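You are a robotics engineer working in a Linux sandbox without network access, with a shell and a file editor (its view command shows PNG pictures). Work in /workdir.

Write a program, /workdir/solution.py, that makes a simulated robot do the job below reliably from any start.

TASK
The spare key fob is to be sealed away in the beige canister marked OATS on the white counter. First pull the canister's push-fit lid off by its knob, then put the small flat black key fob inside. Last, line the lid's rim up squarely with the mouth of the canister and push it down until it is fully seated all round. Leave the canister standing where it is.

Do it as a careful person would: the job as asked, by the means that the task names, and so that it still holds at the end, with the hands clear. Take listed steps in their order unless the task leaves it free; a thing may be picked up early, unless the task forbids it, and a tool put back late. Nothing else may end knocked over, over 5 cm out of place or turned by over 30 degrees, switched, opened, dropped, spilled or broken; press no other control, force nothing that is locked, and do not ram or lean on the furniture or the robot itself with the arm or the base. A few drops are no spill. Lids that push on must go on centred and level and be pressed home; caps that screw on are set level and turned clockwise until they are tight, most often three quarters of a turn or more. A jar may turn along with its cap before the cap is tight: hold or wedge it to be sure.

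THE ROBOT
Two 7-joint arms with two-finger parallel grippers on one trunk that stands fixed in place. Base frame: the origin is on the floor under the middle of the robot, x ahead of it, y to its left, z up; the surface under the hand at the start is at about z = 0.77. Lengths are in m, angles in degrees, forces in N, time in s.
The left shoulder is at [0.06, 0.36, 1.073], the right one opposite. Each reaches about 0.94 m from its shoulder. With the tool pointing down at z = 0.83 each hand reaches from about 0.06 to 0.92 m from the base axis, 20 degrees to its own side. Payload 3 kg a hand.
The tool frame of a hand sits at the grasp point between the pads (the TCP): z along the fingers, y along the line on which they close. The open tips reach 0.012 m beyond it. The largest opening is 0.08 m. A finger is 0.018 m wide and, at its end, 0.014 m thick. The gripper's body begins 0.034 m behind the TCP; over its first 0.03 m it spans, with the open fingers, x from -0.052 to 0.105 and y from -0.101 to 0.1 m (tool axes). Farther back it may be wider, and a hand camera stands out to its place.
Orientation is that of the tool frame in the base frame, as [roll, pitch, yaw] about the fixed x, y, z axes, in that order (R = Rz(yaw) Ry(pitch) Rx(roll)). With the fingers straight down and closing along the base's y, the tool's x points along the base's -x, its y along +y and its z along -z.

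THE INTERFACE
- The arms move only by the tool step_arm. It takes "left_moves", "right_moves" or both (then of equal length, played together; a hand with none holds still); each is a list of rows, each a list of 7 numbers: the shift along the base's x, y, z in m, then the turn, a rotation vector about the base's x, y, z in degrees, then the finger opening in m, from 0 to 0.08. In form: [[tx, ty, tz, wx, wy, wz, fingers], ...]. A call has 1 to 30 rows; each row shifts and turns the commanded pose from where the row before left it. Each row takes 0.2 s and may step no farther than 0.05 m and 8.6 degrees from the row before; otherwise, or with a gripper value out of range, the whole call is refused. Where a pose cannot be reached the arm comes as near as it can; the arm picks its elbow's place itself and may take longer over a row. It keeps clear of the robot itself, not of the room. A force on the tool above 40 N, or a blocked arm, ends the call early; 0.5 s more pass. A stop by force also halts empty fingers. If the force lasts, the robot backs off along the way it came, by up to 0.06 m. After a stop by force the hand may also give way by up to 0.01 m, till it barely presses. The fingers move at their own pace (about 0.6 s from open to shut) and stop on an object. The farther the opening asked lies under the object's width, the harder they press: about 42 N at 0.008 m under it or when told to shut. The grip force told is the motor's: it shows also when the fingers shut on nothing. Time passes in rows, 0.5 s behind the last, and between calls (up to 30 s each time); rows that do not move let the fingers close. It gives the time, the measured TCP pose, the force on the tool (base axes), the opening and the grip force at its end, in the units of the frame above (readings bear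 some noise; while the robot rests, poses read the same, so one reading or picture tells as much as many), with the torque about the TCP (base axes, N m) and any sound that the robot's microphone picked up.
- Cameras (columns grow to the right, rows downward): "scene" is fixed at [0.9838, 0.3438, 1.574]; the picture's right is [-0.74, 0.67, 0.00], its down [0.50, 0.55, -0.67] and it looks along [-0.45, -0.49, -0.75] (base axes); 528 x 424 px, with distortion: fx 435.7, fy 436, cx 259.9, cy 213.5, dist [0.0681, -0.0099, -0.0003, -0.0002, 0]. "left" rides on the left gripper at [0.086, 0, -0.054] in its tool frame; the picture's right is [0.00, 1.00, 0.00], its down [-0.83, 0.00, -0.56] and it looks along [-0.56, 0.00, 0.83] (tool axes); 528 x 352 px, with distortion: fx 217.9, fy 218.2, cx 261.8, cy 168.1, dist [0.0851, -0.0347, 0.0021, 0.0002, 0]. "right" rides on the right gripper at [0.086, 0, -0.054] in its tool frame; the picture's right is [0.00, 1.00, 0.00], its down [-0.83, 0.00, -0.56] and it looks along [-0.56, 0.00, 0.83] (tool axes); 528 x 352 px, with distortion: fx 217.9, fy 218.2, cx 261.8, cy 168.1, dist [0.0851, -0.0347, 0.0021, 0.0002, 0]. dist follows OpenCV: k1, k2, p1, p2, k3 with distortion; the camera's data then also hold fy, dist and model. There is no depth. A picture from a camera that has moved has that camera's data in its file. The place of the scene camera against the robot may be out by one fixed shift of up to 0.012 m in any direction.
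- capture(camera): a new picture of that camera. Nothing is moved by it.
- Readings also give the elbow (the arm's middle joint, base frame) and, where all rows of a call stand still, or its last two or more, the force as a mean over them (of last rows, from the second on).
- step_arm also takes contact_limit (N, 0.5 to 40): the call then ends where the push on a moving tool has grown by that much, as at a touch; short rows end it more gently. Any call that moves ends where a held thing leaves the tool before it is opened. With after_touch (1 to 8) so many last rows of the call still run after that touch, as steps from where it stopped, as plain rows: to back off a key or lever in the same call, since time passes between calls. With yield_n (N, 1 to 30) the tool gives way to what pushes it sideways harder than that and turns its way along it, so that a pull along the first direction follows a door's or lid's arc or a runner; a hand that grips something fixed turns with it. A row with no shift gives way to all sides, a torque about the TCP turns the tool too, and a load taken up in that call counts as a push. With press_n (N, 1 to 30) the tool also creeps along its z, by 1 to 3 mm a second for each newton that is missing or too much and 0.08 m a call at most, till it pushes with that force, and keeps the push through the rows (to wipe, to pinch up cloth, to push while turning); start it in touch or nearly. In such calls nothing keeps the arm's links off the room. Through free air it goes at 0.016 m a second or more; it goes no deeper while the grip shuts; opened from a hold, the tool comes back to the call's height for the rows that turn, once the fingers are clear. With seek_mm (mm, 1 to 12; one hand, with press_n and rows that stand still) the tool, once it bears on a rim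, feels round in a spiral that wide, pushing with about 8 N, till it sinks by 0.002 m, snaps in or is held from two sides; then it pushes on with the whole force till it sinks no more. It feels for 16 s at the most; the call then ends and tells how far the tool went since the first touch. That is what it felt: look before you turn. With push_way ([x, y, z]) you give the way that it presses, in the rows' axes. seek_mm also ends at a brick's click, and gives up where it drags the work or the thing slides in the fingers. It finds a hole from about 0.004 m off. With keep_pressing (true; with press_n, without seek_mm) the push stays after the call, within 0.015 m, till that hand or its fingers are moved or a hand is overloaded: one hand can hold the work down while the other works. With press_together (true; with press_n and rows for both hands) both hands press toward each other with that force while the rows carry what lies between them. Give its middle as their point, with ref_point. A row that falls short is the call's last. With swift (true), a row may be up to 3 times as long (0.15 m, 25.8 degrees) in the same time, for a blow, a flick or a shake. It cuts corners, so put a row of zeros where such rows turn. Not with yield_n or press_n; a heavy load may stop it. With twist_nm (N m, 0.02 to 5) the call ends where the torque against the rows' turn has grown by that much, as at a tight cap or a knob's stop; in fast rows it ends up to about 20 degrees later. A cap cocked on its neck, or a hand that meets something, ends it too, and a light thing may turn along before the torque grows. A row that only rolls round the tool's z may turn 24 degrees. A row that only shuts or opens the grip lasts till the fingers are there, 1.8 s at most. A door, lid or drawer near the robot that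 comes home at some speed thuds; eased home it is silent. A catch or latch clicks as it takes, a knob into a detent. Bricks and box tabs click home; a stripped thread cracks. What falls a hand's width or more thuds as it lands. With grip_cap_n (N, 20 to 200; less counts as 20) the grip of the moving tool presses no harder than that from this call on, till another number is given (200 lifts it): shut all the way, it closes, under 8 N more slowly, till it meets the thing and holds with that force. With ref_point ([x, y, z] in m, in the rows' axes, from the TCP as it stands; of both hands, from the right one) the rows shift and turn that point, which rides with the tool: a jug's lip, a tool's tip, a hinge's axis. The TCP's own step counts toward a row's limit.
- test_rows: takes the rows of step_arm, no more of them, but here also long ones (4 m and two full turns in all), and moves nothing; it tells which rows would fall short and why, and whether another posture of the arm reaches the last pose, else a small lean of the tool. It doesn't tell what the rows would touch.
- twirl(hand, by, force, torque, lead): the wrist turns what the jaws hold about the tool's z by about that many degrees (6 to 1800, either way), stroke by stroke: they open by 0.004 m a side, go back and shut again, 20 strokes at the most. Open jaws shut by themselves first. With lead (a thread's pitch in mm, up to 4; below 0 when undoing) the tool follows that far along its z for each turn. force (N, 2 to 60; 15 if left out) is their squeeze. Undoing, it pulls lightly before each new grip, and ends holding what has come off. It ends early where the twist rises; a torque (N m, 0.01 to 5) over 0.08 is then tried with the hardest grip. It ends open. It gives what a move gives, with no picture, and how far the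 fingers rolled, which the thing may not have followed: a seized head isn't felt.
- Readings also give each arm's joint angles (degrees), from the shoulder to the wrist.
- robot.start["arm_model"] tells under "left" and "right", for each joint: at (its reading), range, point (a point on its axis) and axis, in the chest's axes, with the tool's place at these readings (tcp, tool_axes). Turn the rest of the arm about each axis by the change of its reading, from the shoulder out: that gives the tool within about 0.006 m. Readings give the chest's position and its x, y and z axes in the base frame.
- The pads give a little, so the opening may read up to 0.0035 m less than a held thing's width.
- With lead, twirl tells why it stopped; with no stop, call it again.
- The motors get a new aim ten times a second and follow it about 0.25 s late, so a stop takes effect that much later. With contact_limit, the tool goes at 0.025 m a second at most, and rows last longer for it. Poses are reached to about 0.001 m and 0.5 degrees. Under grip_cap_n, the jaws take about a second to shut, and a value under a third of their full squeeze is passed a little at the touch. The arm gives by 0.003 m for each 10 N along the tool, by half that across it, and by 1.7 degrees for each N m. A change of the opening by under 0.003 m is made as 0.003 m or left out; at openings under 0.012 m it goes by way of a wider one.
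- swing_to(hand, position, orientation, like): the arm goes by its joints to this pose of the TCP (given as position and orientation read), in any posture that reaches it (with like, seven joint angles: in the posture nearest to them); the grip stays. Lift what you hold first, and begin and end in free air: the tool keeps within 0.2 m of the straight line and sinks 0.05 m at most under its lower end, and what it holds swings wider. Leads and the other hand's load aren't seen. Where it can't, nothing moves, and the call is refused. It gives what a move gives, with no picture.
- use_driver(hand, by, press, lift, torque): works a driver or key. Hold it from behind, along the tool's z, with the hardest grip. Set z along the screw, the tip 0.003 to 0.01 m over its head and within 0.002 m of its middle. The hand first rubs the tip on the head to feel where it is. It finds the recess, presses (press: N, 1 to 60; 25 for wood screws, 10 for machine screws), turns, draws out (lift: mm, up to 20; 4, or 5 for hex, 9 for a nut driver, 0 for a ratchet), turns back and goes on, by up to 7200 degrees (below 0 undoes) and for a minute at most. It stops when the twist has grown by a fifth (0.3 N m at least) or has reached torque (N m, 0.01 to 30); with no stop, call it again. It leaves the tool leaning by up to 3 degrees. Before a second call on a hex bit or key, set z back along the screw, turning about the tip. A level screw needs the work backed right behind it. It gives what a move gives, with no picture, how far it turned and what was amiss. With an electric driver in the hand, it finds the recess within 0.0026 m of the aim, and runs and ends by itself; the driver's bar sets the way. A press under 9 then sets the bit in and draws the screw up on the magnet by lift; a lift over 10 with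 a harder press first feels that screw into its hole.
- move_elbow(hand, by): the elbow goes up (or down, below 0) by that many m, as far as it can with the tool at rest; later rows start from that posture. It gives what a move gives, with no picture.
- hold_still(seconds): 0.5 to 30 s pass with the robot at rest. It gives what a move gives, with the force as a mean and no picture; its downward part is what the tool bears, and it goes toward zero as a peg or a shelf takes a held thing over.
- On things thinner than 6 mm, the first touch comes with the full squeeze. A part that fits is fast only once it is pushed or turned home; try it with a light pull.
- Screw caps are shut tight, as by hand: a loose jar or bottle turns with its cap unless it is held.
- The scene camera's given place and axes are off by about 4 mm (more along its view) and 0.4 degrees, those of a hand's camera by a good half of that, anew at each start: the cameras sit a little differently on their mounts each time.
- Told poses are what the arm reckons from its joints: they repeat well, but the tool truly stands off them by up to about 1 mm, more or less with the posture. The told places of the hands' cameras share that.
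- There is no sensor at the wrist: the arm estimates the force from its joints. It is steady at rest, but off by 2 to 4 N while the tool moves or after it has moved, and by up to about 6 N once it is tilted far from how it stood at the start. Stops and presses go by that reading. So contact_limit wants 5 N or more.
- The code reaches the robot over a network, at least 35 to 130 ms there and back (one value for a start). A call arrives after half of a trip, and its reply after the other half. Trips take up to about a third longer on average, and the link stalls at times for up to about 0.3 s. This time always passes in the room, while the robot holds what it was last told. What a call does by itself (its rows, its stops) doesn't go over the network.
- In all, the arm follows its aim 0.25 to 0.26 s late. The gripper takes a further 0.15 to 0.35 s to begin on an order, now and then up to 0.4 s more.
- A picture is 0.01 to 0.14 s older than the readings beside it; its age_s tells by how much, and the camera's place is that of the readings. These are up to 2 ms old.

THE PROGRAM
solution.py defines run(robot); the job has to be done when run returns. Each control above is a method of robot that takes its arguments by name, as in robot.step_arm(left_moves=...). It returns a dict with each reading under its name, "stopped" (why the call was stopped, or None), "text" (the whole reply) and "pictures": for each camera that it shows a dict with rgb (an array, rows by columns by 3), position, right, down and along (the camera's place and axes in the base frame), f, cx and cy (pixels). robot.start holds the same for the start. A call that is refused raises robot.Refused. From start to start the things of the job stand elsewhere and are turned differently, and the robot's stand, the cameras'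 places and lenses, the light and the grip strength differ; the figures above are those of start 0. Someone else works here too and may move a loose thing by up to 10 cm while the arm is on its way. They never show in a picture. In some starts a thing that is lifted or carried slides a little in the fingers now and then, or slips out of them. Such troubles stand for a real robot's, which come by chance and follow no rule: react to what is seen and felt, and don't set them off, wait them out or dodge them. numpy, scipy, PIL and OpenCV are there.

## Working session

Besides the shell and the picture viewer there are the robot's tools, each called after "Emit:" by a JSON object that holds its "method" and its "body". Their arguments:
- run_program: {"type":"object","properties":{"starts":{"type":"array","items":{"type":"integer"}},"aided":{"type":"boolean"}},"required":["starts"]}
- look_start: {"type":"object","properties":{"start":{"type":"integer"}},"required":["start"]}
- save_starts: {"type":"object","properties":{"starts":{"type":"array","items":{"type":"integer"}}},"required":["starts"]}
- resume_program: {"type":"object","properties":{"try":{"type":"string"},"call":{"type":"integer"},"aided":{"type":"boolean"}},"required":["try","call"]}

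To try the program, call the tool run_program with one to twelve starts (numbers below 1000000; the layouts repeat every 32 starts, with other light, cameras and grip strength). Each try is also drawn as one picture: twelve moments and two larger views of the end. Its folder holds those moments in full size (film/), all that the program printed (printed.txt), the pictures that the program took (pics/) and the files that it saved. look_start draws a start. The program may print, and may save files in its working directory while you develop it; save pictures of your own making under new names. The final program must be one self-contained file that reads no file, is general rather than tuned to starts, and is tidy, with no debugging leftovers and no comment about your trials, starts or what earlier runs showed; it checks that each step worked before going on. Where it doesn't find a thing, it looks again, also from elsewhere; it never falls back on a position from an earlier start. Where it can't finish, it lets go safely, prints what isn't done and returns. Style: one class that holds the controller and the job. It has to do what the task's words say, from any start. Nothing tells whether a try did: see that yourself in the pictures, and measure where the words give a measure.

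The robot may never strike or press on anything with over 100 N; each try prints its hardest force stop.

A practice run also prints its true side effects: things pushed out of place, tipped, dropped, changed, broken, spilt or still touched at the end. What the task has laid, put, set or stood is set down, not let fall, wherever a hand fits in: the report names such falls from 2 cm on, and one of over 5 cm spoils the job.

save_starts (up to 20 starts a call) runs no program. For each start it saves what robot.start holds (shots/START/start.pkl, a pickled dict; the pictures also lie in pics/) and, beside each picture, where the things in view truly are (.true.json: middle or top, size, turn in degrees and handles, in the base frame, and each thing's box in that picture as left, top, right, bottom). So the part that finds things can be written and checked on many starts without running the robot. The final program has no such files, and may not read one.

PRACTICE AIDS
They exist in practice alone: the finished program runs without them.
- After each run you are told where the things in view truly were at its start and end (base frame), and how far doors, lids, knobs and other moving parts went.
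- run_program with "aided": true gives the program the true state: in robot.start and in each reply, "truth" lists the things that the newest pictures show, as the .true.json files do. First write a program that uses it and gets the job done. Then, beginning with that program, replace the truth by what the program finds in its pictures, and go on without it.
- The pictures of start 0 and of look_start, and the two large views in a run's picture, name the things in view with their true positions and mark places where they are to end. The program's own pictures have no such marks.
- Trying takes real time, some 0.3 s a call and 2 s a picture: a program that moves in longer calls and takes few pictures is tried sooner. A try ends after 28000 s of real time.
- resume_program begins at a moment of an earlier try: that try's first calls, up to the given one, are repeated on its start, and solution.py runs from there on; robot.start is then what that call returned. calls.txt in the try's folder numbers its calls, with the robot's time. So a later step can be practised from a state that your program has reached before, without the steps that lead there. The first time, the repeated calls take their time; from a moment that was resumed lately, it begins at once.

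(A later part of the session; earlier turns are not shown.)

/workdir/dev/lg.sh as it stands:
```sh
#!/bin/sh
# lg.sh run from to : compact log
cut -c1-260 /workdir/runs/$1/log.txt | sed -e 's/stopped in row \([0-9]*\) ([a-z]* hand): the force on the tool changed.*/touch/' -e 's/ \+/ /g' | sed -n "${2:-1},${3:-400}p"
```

```bash
cd /workdir && dev/lg.sh 013_start21 | grep -v -e capture | sed -n '/strokes/,/inside/p' | grep -v 'see can' | sed -e 's/c(0[^)]*) l([^)]*)//' | cut -c1-150 | head -90
```

```text
 strokes [[-0.07, 0.03], [-0.06, 0.06], [-0.08, 0.0], [-0.03, 0.07]]
 CHOOSE reach the fob {'left': 6.68, 'right': inf}
 -> left [0.9268 0.1387 0.7966|-194.3 -50.0 0.0] [ 0.711 -180. ]
5 93s l 30 [0.7366 0.1881 1.0859|-194.7 -27.0 -0.2] F [1.7, 1.9, 0.1] w 0.0 q7 -184.8  k(0.957 0.139 0.776 t0)
6 95s l 5 [0.9286 0.1388 0.9917|-194.4 -49.8 0.0] F [1.2, 2.9, -1.8] w 0.0 q7 -190.3  k(0.957 0.139 0.776 t0)
7 97s l 1 [0.9268 0.1398 0.9888|-194.4 -49.8 0.0] F [0.1, 2.2, -0.3] w 0.0 q7 -190.5  k(0.957 0.139 0.776 t0)
 see fob flat left [0.9567 0.1416 0.7760|18.8 0.0 0.0] 66/176 err mm [-0.3 2.6 0. ]
11 104s l 30 c [0.9294 0.1418 0.8426|-196.1 -50.2 0.2] F [-0.3, 2.5, -0.4] w 0.0 q7 -189.9  k(0.957 0.139 0.776 t0)
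12 106s l 6 c [0.9296 0.1425 0.8126|-196.2 -50.1 0.2] F [-0.5, 1.8, 0.1] w 0.0 q7 -189.5  k(0.957 0.139 0.776 t0)
 see fob flat left [0.9566 0.1407 0.7755|18.1 -0.0 0.0] 184/184 err mm [-0.4 1.7 -0.5]
14 108s l 4 c [0.9286 0.1424 0.7970|-197.7 -50.4 -0.5] F [1.1, 2.0, 0.3] w 0.0 q7 -190.9  k(0.957 0.139 0.776 t0)
 see fob flat left [0.9567 0.1410 0.7749|18.2 -0.0 0.0] 228/228 err mm [-0.3 2. -1.1]
16 109s l 3 c [0.9295 0.1418 0.7959|-197.3 -50.1 -0.1] F [0.3, 3.1, 0.9] w 0.0 q7 -190.6 STOP touch
17 110s l 1 [0.9294 0.1420 0.7959|-197.4 -50.3 -0.1] F [0.4, 2.1, 2.4] w 0.0 q7 -190.7  k(0.957 0.139 0.776 t0)
18 111s l 1 [0.9289 0.1418 0.7960|-197.4 -50.3 -0.2] F [0.3, 2.7, 3.9] w 0.0 q7 -190.6  k(0.957 0.139 0.776 t0)
19 112s l 1 [0.9300 0.1417 0.7960|-197.4 -50.5 -0.2] F [1.5, 2.9, 5.5] w 0.0 q7 -190.5  k(0.957 0.139 0.776 t0)
20 112s l 1 [0.9300 0.1413 0.7960|-197.4 -50.6 -0.2] F [1.5, 2.6, 7.0] w 0.0 q7 -190.5  k(0.957 0.139 0.776 t0)
21 116s l 16 [0.8558 0.1723 0.7905|-197.4 -50.2 -0.1] F [1.4, 3.0, -1.2] w 0.0 q7 -183.7  k(0.957 0.139 0.776 t0)
22 121s l 20 [0.8550 0.1726 0.9897|-197.3 -50.1 -0.1] F [1.6, 2.0, 0.3] w 0.0 q7 -183.3  k(0.957 0.139 0.776 t0)
 see fob flat left [0.9567 0.1411 0.7760|198.4 0.0 -0.0] 122/122 err mm [-0.3 2.1 -0. ]
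 strokes [[-0.07, 0.03], [-0.06, 0.06], [-0.08, 0.0], [-0.03, 0.07]]
 CHOOSE reach the fob {'left': 5.95, 'right': inf}
 -> left [0.9321 0.1551 0.7981|-204.0 -50.0 -10.0] [ 0.713 -173.563]
25 132s l 3 [0.9326 0.1546 0.9896|-203.9 -49.6 -9.7] F [-0.7, 1.2, -0.6] w 0.0 q7 -180.0  k(0.957 0.139 0.776 t0)
 see fob flat left [0.9574 0.1417 0.7760|198.8 0.0 -0.0] 69/179 err mm [ 0.4 2.7 -0. ]
29 140s l 30 c [0.9323 0.1549 0.8394|-203.7 -50.3 -10.2] F [2.6, 2.2, 0.5] w 0.0 q7 -174.9  k(0.957 0.139 0.776 t0)
30 141s l 6 c [0.9326 0.1546 0.8107|-203.7 -50.4 -10.2] F [1.5, 2.3, 1.4] w 0.0 q7 -177.4  k(0.957 0.139 0.776 t0)
 see fob flat left [0.9575 0.1410 0.7749|18.5 -0.0 0.0] 226/226 err mm [ 0.5 2. -1.1]
32 143s l 3 c [0.9331 0.1548 0.7986|-203.8 -49.7 -9.7] F [1.6, 1.9, -0.8] w 0.0 q7 -178.9  k(0.957 0.139 0.776 t0)
 see fob flat left [0.9575 0.1411 0.7743|18.4 -0.0 0.0] 248/248 err mm [ 0.5 2.1 -1.7]
34 144s l 3 c [0.9336 0.1554 0.7975|-204.2 -50.1 -10.2] F [0.9, 3.2, 3.0] w 0.0 q7 -178.6 STOP touch
35 145s l 1 [0.9332 0.1549 0.7974|-204.1 -50.2 -10.2] F [1.5, 4.0, 4.8] w 0.0 q7 -178.4  k(0.957 0.138 0.776 t0)
36 146s l 1 [0.9332 0.1548 0.7973|-204.1 -50.3 -10.1] F [0.5, 2.8, 5.8] w 0.0 q7 -178.4  k(0.957 0.138 0.776 t0)
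37 150s l 17 [0.8599 0.1859 0.7972|-204.0 -50.4 -10.0] F [2.0, 1.5, 3.9] w 0.0 q7 -173.9  k(0.884 0.169 0.776 t0)
38 154s l 20 [0.8592 0.1865 0.9861|-204.1 -50.0 -10.2] F [1.3, 3.4, -1.1] w 0.0 q7 -177.9  k(0.884 0.170 0.776 t0)
39 155s l 1 [0.8601 0.1852 0.9900|-204.0 -50.6 -10.0] F [1.6, 2.6, -1.4] w 0.0 q7 -177.8  k(0.884 0.170 0.776 t0)
 see fob flat left [0.8839 0.1720 0.7760|18.7 -0.0 0.0] 69/105 err mm [-0.1 2. -0. ]
 strokes []
 CHOOSE reach the fob {'left': 11.8, 'right': inf}
 -> left [0.8839 0.1720 0.7870|-161.3 -27.0 0.0] [ 0.699 -128.432]
43 166s l 11 [0.8837 0.1723 0.9896|-161.3 -27.0 0.0] F [0.0, 3.0, -0.6] w 0.0798 q7 -142.6  k(0.884 0.170 0.776 t0)
 see fob flat left [0.8835 0.1721 0.7760|18.5 -0.0 -0.0] 132/132 err mm [-0.5 2.1 0. ]
45 173s l 30 c [0.8841 0.1720 0.8402|-161.3 -27.0 0.0] F [0.3, 2.9, -0.5] w 0.0798 q7 -139.5  k(0.884 0.170 0.776 t0)
46 174s l 6 c [0.8840 0.1724 0.8100|-161.8 -26.9 0.0] F [1.1, 2.0, -0.3] w 0.0798 q7 -139.2  k(0.884 0.170 0.776 t0)
 see fob flat left [0.8833 0.1716 0.7745|18.5 0.0 0.0] 318/318 err mm [-0.7 1.6 -1.5]
48 176s l 5 c [0.8838 0.1713 0.7873|-161.3 -26.9 0.0] F [1.8, 2.7, 0.5] w 0.0798 q7 -137.9  k(0.884 0.170 0.776 t0)
 see fob flat left [0.8833 0.1714 0.7741|18.5 0.0 -0.0] 385/385 err mm [-0.7 1.4 -1.9]
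50 178s l 3 c [0.8838 0.1707 0.7846|-161.3 -27.1 0.0] F [3.6, 2.7, 4.0] w 0.0794 q7 -137.7  k(0.884 0.170 0.776 t0)
51 179s l 1 [0.8835 0.1709 0.7846|-161.4 -27.4 0.0] F [2.4, 3.1, 4.8] w 0.0343 q7 -137.5  k(0.884 0.171 0.776 t0)
52 181s l 6 [0.8833 0.1719 0.7993|-161.5 -26.7 -0.2] F [1.0, 3.3, -1.1] w 0.0343 q7 -138.3  k(0.884 0.172 0.791 t1)
53 184s l 10 [0.8834 0.1709 0.9904|-161.5 -26.8 0.0] F [1.2, 2.4, 0.3] w 0.0 q7 -142.6 STOP stopped in row 10 (left hand): the held thing left the too
TROUBLE RuntimeError: the fob slipped from the fingers ['run', 'put_fob_in', 'take', 'go', 'move', 'read']
54 185s r 0 [0.4796 -0.3592 1.1996|25.1 0.1 0.0] F [-0.2, 0.0, 1.8] w 0.0255 q7 -26.3  k(0.879 0.169 0.776 t0)
55 193s l 30 [0.4796 0.3587 1.2012|-25.1 0.1 -0.1] F [-0.3, 0.7, -1.2] w 0.0 q7 -22.6  k(0.879 0.169 0.776 t0)
 see lid lying right [0.6181 -0.1237 0.8089|-0.0 0.2 0.3] 115/115 err mm [ 0.1 -0.7 -0.1]
 see fob flat right [0.8815 0.1665 0.7760|12.6 -0.0 -0.0] 38/141 err mm [ 2.5 -2.5 -0. ]
 strokes []
 CHOOSE reach the fob {'left': 10.69, 'right': inf}
 -> left [0.8815 0.1665 0.7863|12.6 18.0 0.0] [ 0.712 33.909]
63 206s l 12 [0.8813 0.1661 0.9885|12.7 17.9 0.2] F [1.2, 1.4, 0.3] w 0.0801 q7 30.3  k(0.879 0.169 0.776 t0)
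 see fob flat left [0.8805 0.1697 0.7760|13.5 -0.0 0.0] 157/157 err mm [ 1.5 0.7 -0. ]
65 213s l 30 c [0.8804 0.1695 0.8429|13.2 18.0 0.1] F [2.7, 3.2, 0.6] w 0.0801 q7 32.7  k(0.879 0.169 0.776 t0)
66 215s l 6 c [0.8804 0.1700 0.8133|13.2 18.0 0.1] F [2.7, 1.6, -0.2] w 0.0801 q7 33.0  k(0.879 0.169 0.776 t0)
 see fob flat left [0.8812 0.1694 0.7748|13.5 -0.0 0.0] 275/275 err mm [ 2.2 0.4 -1.2]
68 217s l 6 c [0.8813 0.1694 0.7863|13.7 18.0 0.1] F [1.3, 2.4, 1.4] w 0.0801 q7 33.6  k(0.879 0.169 0.776 t0)
 see fob flat left [0.8816 0.1694 0.7750|13.6 -0.0 0.0] 280/280 err mm [ 2.6 0.4 -1. ]
70 219s l 3 c [0.8813 0.1693 0.7838|13.7 17.9 -0.0] F [0.0, 2.4, 2.2] w 0.0801 q7 33.5 STOP touch
71 220s l 2 c [0.8813 0.1696 0.7839|13.7 17.9 -0.0] F [1.0, 2.2, 1.4] w 0.0801 q7 33.5 STOP touch
72 222s l 1 [0.8813 0.1696 0.7840|13.7 17.9 -0.0] F [1.4, 1.9, 1.3] w 0.0339 q7 33.5  k(0.879 0.169 0.776 t0)
73 224s l 6 [0.8815 0.1698 0.8014|13.7 17.9 -0.0] F [1.1, 2.3, 0.6] w 0.0339 q7 33.4  k(0.879 0.169 0.793 t0)
74 227s l 10 [0.8812 0.1700 0.9897|13.2 17.9 -0.0] F [1.8, 2.4, 0.2] w 0.0339 q7 30.4  k(0.879 0.169 0.978 t3)
 CHOOSE reach the canister {'left': 8.53}
 -> left [0.7664 -0.0688 0.8901|-31.3 16.0 0.0] [ 0.685 -0.011]
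76 230s l 12 [0.7671 -0.0686 0.9915|-31.0 16.6 -0.2] F [0.6, 2.9, 0.9] w 0.0339 q7 3.7  k(0.765 -0.067 0.980 t2)
78 233s l 11 c [0.7691 -0.0688 0.9384|-31.0 15.5 -0.2] F [0.5, 1.4, -0.7] w 0.0339 q7 3.8  k(0.767 -0.067 0.927 t1)
80 236s l 10 c [0.7698 -0.0691 0.8901|-31.6 16.0 0.3] F [-0.2, 3.4, 0.0] w 0.0339 q7 3.7  k(0.768 -0.067 0.879 t2)
82 237s l 1 [0.7699 -0.0691 0.8904|-31.6 16.0 0.3] F [0.1, 3.4, 0.4] w 0.0399 q7 3.7 ['heard: thud']  k(0.767 -0.067 0.780 t0)
83 239s l 5 [0.7702 -0.0690 0.9901|-31.6 15.9 0.2] F [2.6, 2.1, -0.2] w 0.0399 q7 2.9  k(0.767 -0.067 0.780 t0)
 inside True
```

```bash
cd /workdir; wc -l dev/clean.py; sed -n 1,420p dev/clean.py
```

```text
1043 dev/clean.py
"""Pull the lid off the oats canister, put the key fob in and press the lid home again.

A pose is [x, y, z, yaw, lean, roll] in metres and degrees. A hand's own frame is its tool frame set
upright: z points from the grasp point to the wrist, the fingers close along y, the camera sits at -x.
"""
import itertools
import re
from types import SimpleNamespace

import cv2
import numpy as np
from scipy.spatial.transform import Rotation

# The robot.
SIDE = {"left": 1, "right": -1}
SHOULDER = {hand: np.array([0.06, 0.36 * side, 1.073]) for hand, side in SIDE.items()}
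UPRIGHT = np.diag([-1.0, 1.0, -1.0])
CAMERA = np.array([-0.086, 0.0, 0.054])
UPPER_ARM, FOREARM, FOREARM_BEND = 0.3266, 0.3928, np.radians(12.1)
WRIST_UP, WRIST_BACK = 0.207, 0.088
WRIST_REACH = 0.718
WRIST_TWIST = (-203, 113)

# The things. The lid's frame is at the middle of its knob, the canister's at the middle of its mouth.
COUNTER = 0.77
CAN_RADIUS, MOUTH_RADIUS, CAN_HEIGHT = 0.0532, 0.0524, 0.135
LID_RADIUS, LID_OVERLAP = 0.055, 0.014
LID_PROFILE = [(0, 0), (0.055, 0), (0.055, 0.0158), (0.0527, 0.0185), (0.0486, 0.0213), (0.03, 0.0252), (0, 0.0268)]
KNOB_UP, KNOB_RADIUS, KNOB_HALF_HEIGHT = 0.039, 0.0108, 0.007
FOB_LENGTH, FOB_WIDTH, FOB_THICKNESS = 0.06, 0.035, 0.012
FOB_PROFILE = [(0, 0.006), (0.0145, 0.006), (0.0166, 0.0051), (0.0175, 0.003)]
RIM = COUNTER + CAN_HEIGHT
KNOB_SEATED = RIM - LID_OVERLAP + KNOB_UP
KNOB_LYING = COUNTER + KNOB_UP
FOB_LYING = COUNTER + FOB_THICKNESS / 2

# Shades as ranges of log brightness, log red/blue and log red/green, all against the counter's white.
SHADES = {
    "white": ((-0.5, 0.4), (-0.1, 0.1), (-0.06, 0.06)),
    "beige": ((-0.9, 0.2), (0.12, 0.47), (0.02, 0.2)),
    "wood": ((-1.3, 0.1), (0.42, 0.95), (0.13, 0.4)),
    "black": ((-9, -0.8), (-0.4, 0.4), (-0.3, 0.3)),
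    "dim": ((-9, -0.75), (-0.4, 0.8), (-0.3, 0.4)),
    "light": ((-0.75, 9), (-9, 9), (-9, 9)),
}

# Seen from above, each thing is a patch of one shade within a ring of another: (shade, radius from, radius to).
CUES = {
    "lid": (("wood", 0, 0.008), ("beige", 0.018, 0.035)),
    "canister": (("dim", 0.02, 0.048), ("light", 0.058, 0.07)),
    "fob": (("black", 0, 0.016), ("white", 0.042, 0.055)),
}

# The forms in which a thing may show: its height there, the yaws to try, how far a fit may move each part
# of its pose, and the share of its outline that has to lie on edges.
FORMS = {
    "lid": {
        "closed": (KNOB_SEATED, (0,), (0.02, 0.02, 0.0005, 0.01, 0.2, 0.2), 0.65),
        "loose": (KNOB_SEATED + 0.008, (0,), (0.02, 0.02, 0.01, 0.01, 6, 6), 0.65),
        "lying": (KNOB_LYING, (0,), (0.02, 0.02, 0.002, 0.01, 3, 3), 0.75),
    },
    "canister": {"open": (RIM, (0,), (0.02, 0.02, 0.0005, 0.01, 0.3, 0.3), 0.65)},
    "fob": {"flat": (FOB_LYING, (0, 45, 90, 135), (0.02, 0.02, 0.001, 60, 0.1, 0.1), 0.75)},
}
ENOUGH_OUTLINE = 90

# The work space, as a grid of cells with levels above the counter.
CELL = 0.004
CORNER = np.array([0.25, -0.7])
GRID = np.stack(np.meshgrid(np.arange(225), np.arange(325), indexing="ij"), -1) * CELL + CORNER
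IN_REACH = np.min([np.linalg.norm(GRID - shoulder[:2], axis=2) for shoulder in SHOULDER.values()], 0) < 0.95
LEVELS = np.arange(0, 0.4, 0.025)

HOVER = RIM + 0.085
HIGH = 1.2
RELEASE = 0.006
KNOB_GRIP = 0.003
KNOB_OPENING = 0.05
TOUCH = 6.0
PRESS, PRESS_MOST = 15.0, 36.0
DRAG_COST = 4.0
ATTEMPTS = 8


class SealFob:
    """The controller and the job. A step that goes wrong raises RuntimeError and is tried again."""

    def __init__(self, robot):
        self.robot = robot
        self.state = robot.start
        self.opening = {hand: 0.08 for hand in SIDE}
        self.mount = {hand: np.zeros(3) for hand in SIDE}
        self.models = self.make_models()
        self.things = {}
        self.held = None
        self.snapped = True
        self.fob_was_lifted = False
        self.bare = np.zeros(GRID.shape[:2], bool)
        self.heights = np.full(GRID.shape[:2], np.inf)
        self.counter = np.ones(GRID.shape[:2], bool)
        self.gangway = np.zeros(GRID.shape[:2], bool)

    # ---------------------------------------------------------------- geometry

    @staticmethod
    def turn(pose):
        """The rotation matrix of one pose or of many."""
        return Rotation.from_euler("ZYX", np.asarray(pose)[..., 3:] * [1, -1, 1], degrees=True).as_matrix()

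    @staticmethod
    def angles(matrix, near):
        """Yaw, lean and roll of a rotation, with the yaw counted on from a nearby one."""
        yaw, pitch, roll = Rotation.from_matrix(matrix).as_euler("ZYX", degrees=True)
        return np.array([near + (yaw - near + 180) % 360 - 180, -pitch, roll])

    @staticmethod
    def unit(vectors):
        return vectors / (np.linalg.norm(vectors, axis=-1, keepdims=True) + 1e-12)

    @staticmethod
    def apart(a, b):
        """The distance between places as seen from above."""
        return np.hypot(a[..., 0] - b[..., 0], a[..., 1] - b[..., 1])

    @staticmethod
    def shifted(pose, up):
        return pose + [0, 0, up, 0, 0, 0]

    @staticmethod
    def raised(pose, height=HOVER):
        """The pose, lifted if it lies under a height."""
        return np.concatenate([pose[..., :2], np.maximum(pose[..., 2:3], height), pose[..., 3:]], -1)

    @staticmethod
    def bearing(hand, place):
        away = place[..., :2] - SHOULDER[hand][:2]
        return np.degrees(np.arctan2(away[..., 1], away[..., 0]))

    def to_base(self, points, pose):
        return points @ np.swapaxes(self.turn(pose), -1, -2) + pose[..., None, :3]

    def to_own(self, points, pose):
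        return (points - pose[:3]) @ self.turn(pose)

    def compose(self, outer, inner):
        """A pose that is given within another one, in the base frame."""
        rotation = self.turn(outer) @ self.turn(inner)
        return np.r_[outer[:3] + self.turn(outer) @ inner[:3], self.angles(rotation, outer[3] + inner[3])]

    def inverse(self, pose):
        return np.r_[self.to_own(np.zeros(3), pose), self.angles(self.turn(pose).T, -pose[3])]

    @staticmethod
    def make_models():
        """Each form as solids, the topmost first, each with its shade."""
        def solid(profile, count, power=2, stretch=0.0):
            """Level rings at each (radius, z); a higher power squares them off, and stretch lengthens them."""
            angle = np.arange(count) * 2 * np.pi / count
            cos, sin = np.cos(angle), np.sin(angle)
            radius, z = np.transpose(list(profile))[..., None]
            reach = ((cos / (radius + stretch + 1e-6)) ** power + (sin / (radius + 1e-6)) ** power) ** (-1 / power)
            return np.stack(np.broadcast_arrays(reach * cos, reach * sin, z), -1)

        arc = np.linspace(0, np.pi, 9)
        knob = solid(zip(KNOB_RADIUS * np.sin(arc), -KNOB_HALF_HEIGHT * np.cos(arc)), 24)
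        cap = solid([(radius, z - KNOB_UP) for radius, z in LID_PROFILE], 96)
        mouth = solid([(0, -1e-6), (MOUTH_RADIUS, 0), (0, 1e-6)], 96)
        wall = solid([(0, -CAN_HEIGHT), *((CAN_RADIUS, z) for z in np.linspace(-CAN_HEIGHT, 0, 20)), (0, 0)], 48)
        fob = solid([(radius, -z) for radius, z in FOB_PROFILE] + FOB_PROFILE[::-1], 96, 16, (FOB_LENGTH - FOB_WIDTH) / 2)
        lid = [(knob, "wood"), (cap, "beige")]
        return {
            "closed": [(knob, "wood"), (cap[1:], "beige"), (wall + [0, 0, RIM - KNOB_SEATED], "beige")],
            "loose": lid, "lying": lid, "open": [(mouth, "dim"), (wall, "beige")], "flat": [(fob, "black")],
        }

    @staticmethod
    def block(lower, upper, spacing):
        """Points on the solid between two level rectangles, each (z, x from, x to, y from, y to)."""
        sizes = (upper[0] - lower[0], lower[2] - lower[1], lower[4] - lower[3])
        steps = [np.linspace(0, 1, 2 + int(abs(size) / spacing)) for size in sizes]
        shares = np.stack(np.meshgrid(*steps), -1).reshape(-1, 3)
        up, along, across = shares[(shares % 1 == 0).any(1)].T
        z, x0, x1, y0, y1 = np.outer(lower, 1 - up) + np.outer(upper, up)
        return np.c_[x0 + (x1 - x0) * along, y0 + (y1 - y0) * across, z]

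    def finger_blocks(self, opening, spacing=0.006):
        blocks = []
        for side in (1, -1):
            tip, pad, root = [(z, -0.0095, 0.0095, side * (opening / 2 + inner), side * (opening / 2 + outer))
                              for z, inner, outer in ((-0.012, 0, 0.0145), (0.008, 0, 0.016), (0.04, 0.012, 0.034))]
            blocks += [self.block(tip, pad, spacing), self.block(pad, root, spacing)]
        return blocks

    def body_blocks(self, spacing=0.012):
        """The gripper's housing, its plug, the camera and the wrist."""
        boxes = [(0.034, 0.10, -0.032, 0.032, 0.102), (0.040, 0.10, 0.025, 0.053, 0.025),
                 (0.034, 0.08, -0.107, -0.032, 0.025), (0.10, 0.30, -0.05, 0.05, 0.05)]
        return [self.block((z0, x0, x1, -y, y), (z1, x0, x1, -y, y), spacing) for z0, z1, x0, x1, y in boxes]

    # ---------------------------------------------------------------- pictures

    @staticmethod
    def project(view, points):
        """The pixels of base-frame points; those that the lens can't show land far outside the picture."""
        x, y, depth = np.moveaxis((points - view.eye) @ view.axes.T, -1, 0)
        x, y = x / np.maximum(depth, 1e-3), y / np.maximum(depth, 1e-3)
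        k1, k2, p1, p2, k3 = view.dist
        r = x * x + y * y
        gain = 1 + r * (k1 + r * (k2 + r * k3))
        bent = np.stack([x * gain + 2 * p1 * x * y + p2 * (r + 2 * x * x),
                         y * gain + 2 * p2 * x * y + p1 * (r + 2 * y * y)], -1)
        return np.where(((r < 2.5) & (depth > 1e-3))[..., None], bent * view.focal + view.centre, -1e4)

    @staticmethod
    def sample(image, pixels):
        """The image's values at a table of pixels, NaN outside it."""
        return cv2.remap(np.ascontiguousarray(image, np.float32), pixels.astype(np.float32), None,
                         cv2.INTER_LINEAR, borderValue=(np.nan,) * 4)

    def from_above(self, view, image, height):
        return self.sample(image, self.project(view, np.dstack([GRID, np.full(GRID.shape[:2], height)])))

    def covered(self, view, points, margin=3):
        """The mask of what a convex solid covers in the picture."""
        mask = np.zeros(view.tone.shape[:2], np.uint8)
        pixels = self.project(view, points.reshape(-1, 3))
        pixels = np.rint(pixels[pixels[:, 0] > -1e3]).astype(np.int32)
        if len(pixels) > 2:
            hull = cv2.convexHull(pixels)
            cv2.fillConvexPoly(mask, hull, 1)
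            if margin:
                cv2.polylines(mask, [hull], True, int(margin > 0), 2 * abs(margin))
        return mask > 0

    def look(self, camera, picture=None):
        """A picture with its camera, its shades against the white of the counter, and what the hands hide."""
        if picture is None:
            picture = self.robot.capture(camera=camera)["pictures"][camera]
        view = SimpleNamespace(
            camera=camera, eye=np.array(picture["position"], float), dist=picture.get("dist", np.zeros(5)),
            axes=np.array([picture["right"], picture["down"], picture["along"]]),
            focal=np.array([picture["f"], picture.get("fy", picture["f"])]),
            centre=np.array([picture["cx"], picture["cy"]]))
        if camera in SIDE:
            view.eye += self.turn(self.pose(camera)) @ self.mount[camera]

        rgb = cv2.GaussianBlur(picture["rgb"].astype(np.float32), (0, 0), 0.6)
        logs = np.log(cv2.GaussianBlur(rgb, (0, 0), 0.8) + 4)
        top = self.from_above(view, logs, COUNTER).reshape(-1, 3)
        white = np.median(top[top.mean(1) > np.nanpercentile(top.mean(1), 95) - 0.15], 0)
        view.tone = (logs - white) @ np.array([[1 / 3, 1, 1], [1 / 3, 0, -1], [1 / 3, -1, 0]], np.float32)
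        view.rgb = rgb / np.exp(white)

        view.hidden = np.zeros(rgb.shape[:2], bool)
        for hand in SIDE:
            blocks = self.finger_blocks(self.width(hand), 0.02) + (self.body_blocks(0.05) if hand != camera else [])
            for block in blocks:
                view.hidden |= self.covered(view, self.to_base(block, self.pose(hand)), 4)
        return view

    def outline(self, view, form, pose, hidden):
        """The visible pieces of an outline, as point pairs in the thing's frame, and which bound a dark part."""
        eye = self.to_own(view.eye, pose)
        pieces, dark = [], []
        for mesh, shade in self.models[form]:
            beside = np.roll(mesh, -1, 1)
            normals = np.cross(beside[1:] - mesh[:-1], mesh[1:] - beside[:-1])
            facing = (normals * (eye - (mesh[1:] + beside[:-1]) / 2)).sum(-1) > 0
            level, upright = facing[1:] != facing[:-1], facing != np.roll(facing, 1, 1)
            ends = np.stack([np.r_[mesh[1:-1][level], mesh[:-1][upright]],
                             np.r_[beside[1:-1][level], mesh[1:][upright]]], 1)
            pixels = self.project(view, self.to_base(ends.mean(1), pose))
            visible = self.sample(hidden, pixels[None])[0] == 0
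            pieces.append(ends[visible])
            dark.append(np.full(visible.sum(), shade in ("black", "dim")))
            hidden = hidden | self.covered(view, self.to_base(mesh, pose))
        return np.concatenate(pieces), np.concatenate(dark)

    def edges(self, view, pixels, normals, dark, search):
        """How far along each outward normal the strongest edge lies, and whether it is a clear one."""
        def strength(values):
            rise = np.nan_to_num(values[:, 8:] - values[:, :-8])
            grey = rise.mean(2) / 2
            return np.where(dark[:, None], grey, np.hypot(grey, rise[..., 0] - rise[..., 2]))

        steps = np.arange(-search - 1, search + 1.01, 0.25)
        lines = pixels[:, None] + steps[:, None] * normals[:, None]
        tangents = normals[:, None, ::-1] * [1.5, -1.5]
        profile = np.mean([self.sample(view.rgb, lines + k * tangents) for k in (-1, 0, 1)], 0)
        coarse = strength(profile) * (~dark[:, None] | (profile[:, :-8].mean(2) < 0.55))
        near = abs(np.arange(coarse.shape[1]) - coarse.argmax(1)[:, None]) <= 7
        # Blur spreads an edge evenly to both sides only in linear light.
        fine = strength(profile ** 2.2) * near
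        weight = np.maximum(fine - 0.7 * fine.max(1, keepdims=True), 0) + 1e-12
        return (weight * steps[4:-4]).sum(1) / weight.sum(1), coarse.max(1) > 0.025

    def fit(self, view, outline, pose, spread, searches):
        """Move a pose till its outline lies on edges; also gives the matched share and length (pixels) of it."""
        prior, pose, spread = np.array(pose, float), np.array(pose, float), np.array(spread, float)
        nudges = np.diag([1e-4] * 3 + [0.1] * 3)
        for search in searches:
            ends, dark = outline(pose)
            if len(ends) < 8:
                return pose, 0.0, 0.0
            points = ends.mean(1)
            pixels = self.project(view, self.to_base(points, pose))
            span = np.diff(self.project(view, self.to_base(ends, pose)), axis=1)[:, 0]
            length = np.minimum(np.linalg.norm(span, axis=1), 6)
            normals = self.unit(span[:, ::-1] * [1, -1])
            inside = self.project(view, self.to_base(points * [0.9, 0.9, 1], pose))
            normals *= np.where(((pixels - inside) * normals).sum(1) < 0, -1, 1)[:, None]
            offset, clear = self.edges(view, pixels, normals, dark, search)
            moved = self.project(view, self.to_base(points, pose + nudges)) - pixels
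            slope = (moved * normals).sum(-1).T / nudges.diagonal() * spread
            miss = np.zeros(len(offset))
            for _ in range(6):
                weight = clear * length / 10 / (1 + (4 * miss / search) ** 2)
                step = np.linalg.solve(slope.T @ (slope * weight[:, None]) + np.eye(6),
                                       slope.T @ (weight * offset) + (prior - pose) / spread)
                miss = offset - slope @ step
            pose += step * spread
        tolerance = np.maximum(0.0007 * view.focal[0] / np.linalg.norm(self.to_base(points, pose) - view.eye, axis=1), 0.8)
        matched = (length * (clear & (abs(miss) < tolerance))).sum()
        return pose, matched / length.sum(), matched

    def hull_points(self, name):
        return np.concatenate([mesh[:, ::4].reshape(-1, 3) for mesh, _ in self.models[list(FORMS[name])[-1]]])

    def hidden_from(self, view, name, height):
        """What the hands and the other, higher things hide in the picture."""
        hidden = view.hidden
        for other, pose in self.things.items():
            if other != name and pose[2] > height:
                hidden = hidden | self.covered(view, self.to_base(self.hull_points(other), pose))
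        return hidden

    def measure(self, view, name, form, pose):
        """Fit a thing to a picture; gives its pose and a score in pixels, 0 where shape or shade are wrong."""
        _, _, spread, least_share = FORMS[name][form]
        hidden = self.hidden_from(view, name, pose[2])
        pose, share, matched = self.fit(view, lambda at: self.outline(view, form, at, hidden), pose,
                                        spread, (9, 6, 4, 2.5, 2.5, 2.5))
        if share < least_share or matched < 30:
            return pose, 0.0
        for mesh, shade in self.models[form]:
            area = self.covered(view, self.to_base(mesh, pose), -1)
            shown = self.of_shade(view, shade)[area & ~hidden]
            if len(shown) > 8 and shown.mean() < 0.45:
                return pose, 0.0
            hidden = hidden | area
        return pose, matched * share ** 2

    @staticmethod
    def of_shade(view, shade):
        low, high = np.transpose(SHADES[shade])
        return ((view.tone > low) & (view.tone < high)).all(2)

    @staticmethod
    def mean_around(image, inner, outer):
        """For each cell, the mean of the known values from one radius to another; NaN where few are known."""
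        steps = np.arange(-int(outer / CELL), int(outer / CELL) + 1) * CELL
        radius = np.hypot(*np.meshgrid(steps, steps))
        kernel = ((radius >= inner) & (radius <= outer)).astype(np.float32)
        known = cv2.filter2D(np.isfinite(image).astype(np.float32), -1, kernel, borderType=cv2.BORDER_CONSTANT)
        total = cv2.filter2D(np.nan_to_num(image).astype(np.float32), -1, kernel, borderType=cv2.BORDER_CONSTANT)
        return np.where(known > 0.4 * kernel.sum(), total / np.maximum(known, 1), np.nan)

    def detect(self, view, name):
        """All sightings of a thing in a picture."""
        sightings = []
        for form, (height, yaws, _, _) in FORMS[name].items():
            hidden = self.hidden_from(view, name, height)
            likeness = (IN_REACH & self.counter).astype(np.float32)
            for shade, inner, outer in CUES[name]:
                top = self.from_above(view, np.where(hidden, np.nan, self.of_shade(view, shade)), height)
                likeness *= np.nan_to_num(self.mean_around(top, inner, outer))
            likeness = cv2.GaussianBlur(likeness, (0, 0), 0.7)
            peaks = (likeness > 0.3) & (likeness == cv2.dilate(likeness, np.ones((15, 15))))
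            guesses = [np.r_[place, height, yaw, 0, 0]
                       for place in GRID[peaks][np.argsort(-likeness[peaks])[:4]] for yaw in yaws]
            if name in self.things:
                guesses.append(np.r_[self.things[name][:2], height, self.things[name][3], 0, 0])
            for guess in guesses:
                pose, score = self.measure(view, name, form, guess)
                if score:
                    sightings.append(SimpleNamespace(pose=pose, form=form, score=score, camera=view.camera))
        return sightings

    def agree(self, found):
        """Of the sightings in several pictures, the best one of the place that they support most."""
        for sighting in sum(found, []):
            sighting.support = sum(max((other.score for other in others if self.apart(other.pose, sighting.pose) < 0.04
                                        and abs(other.pose[2] - sighting.pose[2]) < 0.04), default=0)
                                   for others in found)
        return max(sum(found, []), default=None,
                   key=lambda sighting: sighting.support + sighting.score * (0.1 if sighting.camera in SIDE else 0.01))

    def counter_in(self, view):
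        """The mask of bare counter in a picture: its large, even, white patches."""
        smooth = cv2.GaussianBlur(view.tone[..., 0], (0, 0), 1.0)
        even = np.hypot(*np.gradient(smooth)) < 0.009
        plain = (self.of_shade(view, "white") & (smooth > -0.35) & even).astype(np.uint8)
        labels = cv2.connectedComponents(cv2.morphologyEx(plain, cv2.MORPH_OPEN, np.ones((5, 5))), None, 4)[1]
        top = np.nan_to_num(self.from_above(view, labels, COUNTER)).round().astype(int)
        areas = np.bincount(top.ravel(), (IN_REACH * (top > 0)).ravel(), labels.max() + 1)
        return (areas >= max(600, areas.max() / (6 if view.camera in SIDE else 1)))[labels]

    def chart(self, views):
        """Mark the bare counter, and cut down the height of what may stand on it wherever it shows."""
        for view in views:
            shown = self.counter_in(view)
            for level in LEVELS:
                through = self.from_above(view, shown, COUNTER + level) > 0.5
                self.heights[through] = np.minimum(self.heights[through], level)
                if level == 0 and view.camera in SIDE:
                    self.bare |= through

        def hull(cells):
            return cv2.fillConvexPoly(np.zeros(self.bare.shape, np.uint8), cv2.convexHull(cells[:, ::-1].copy()), 1)
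```

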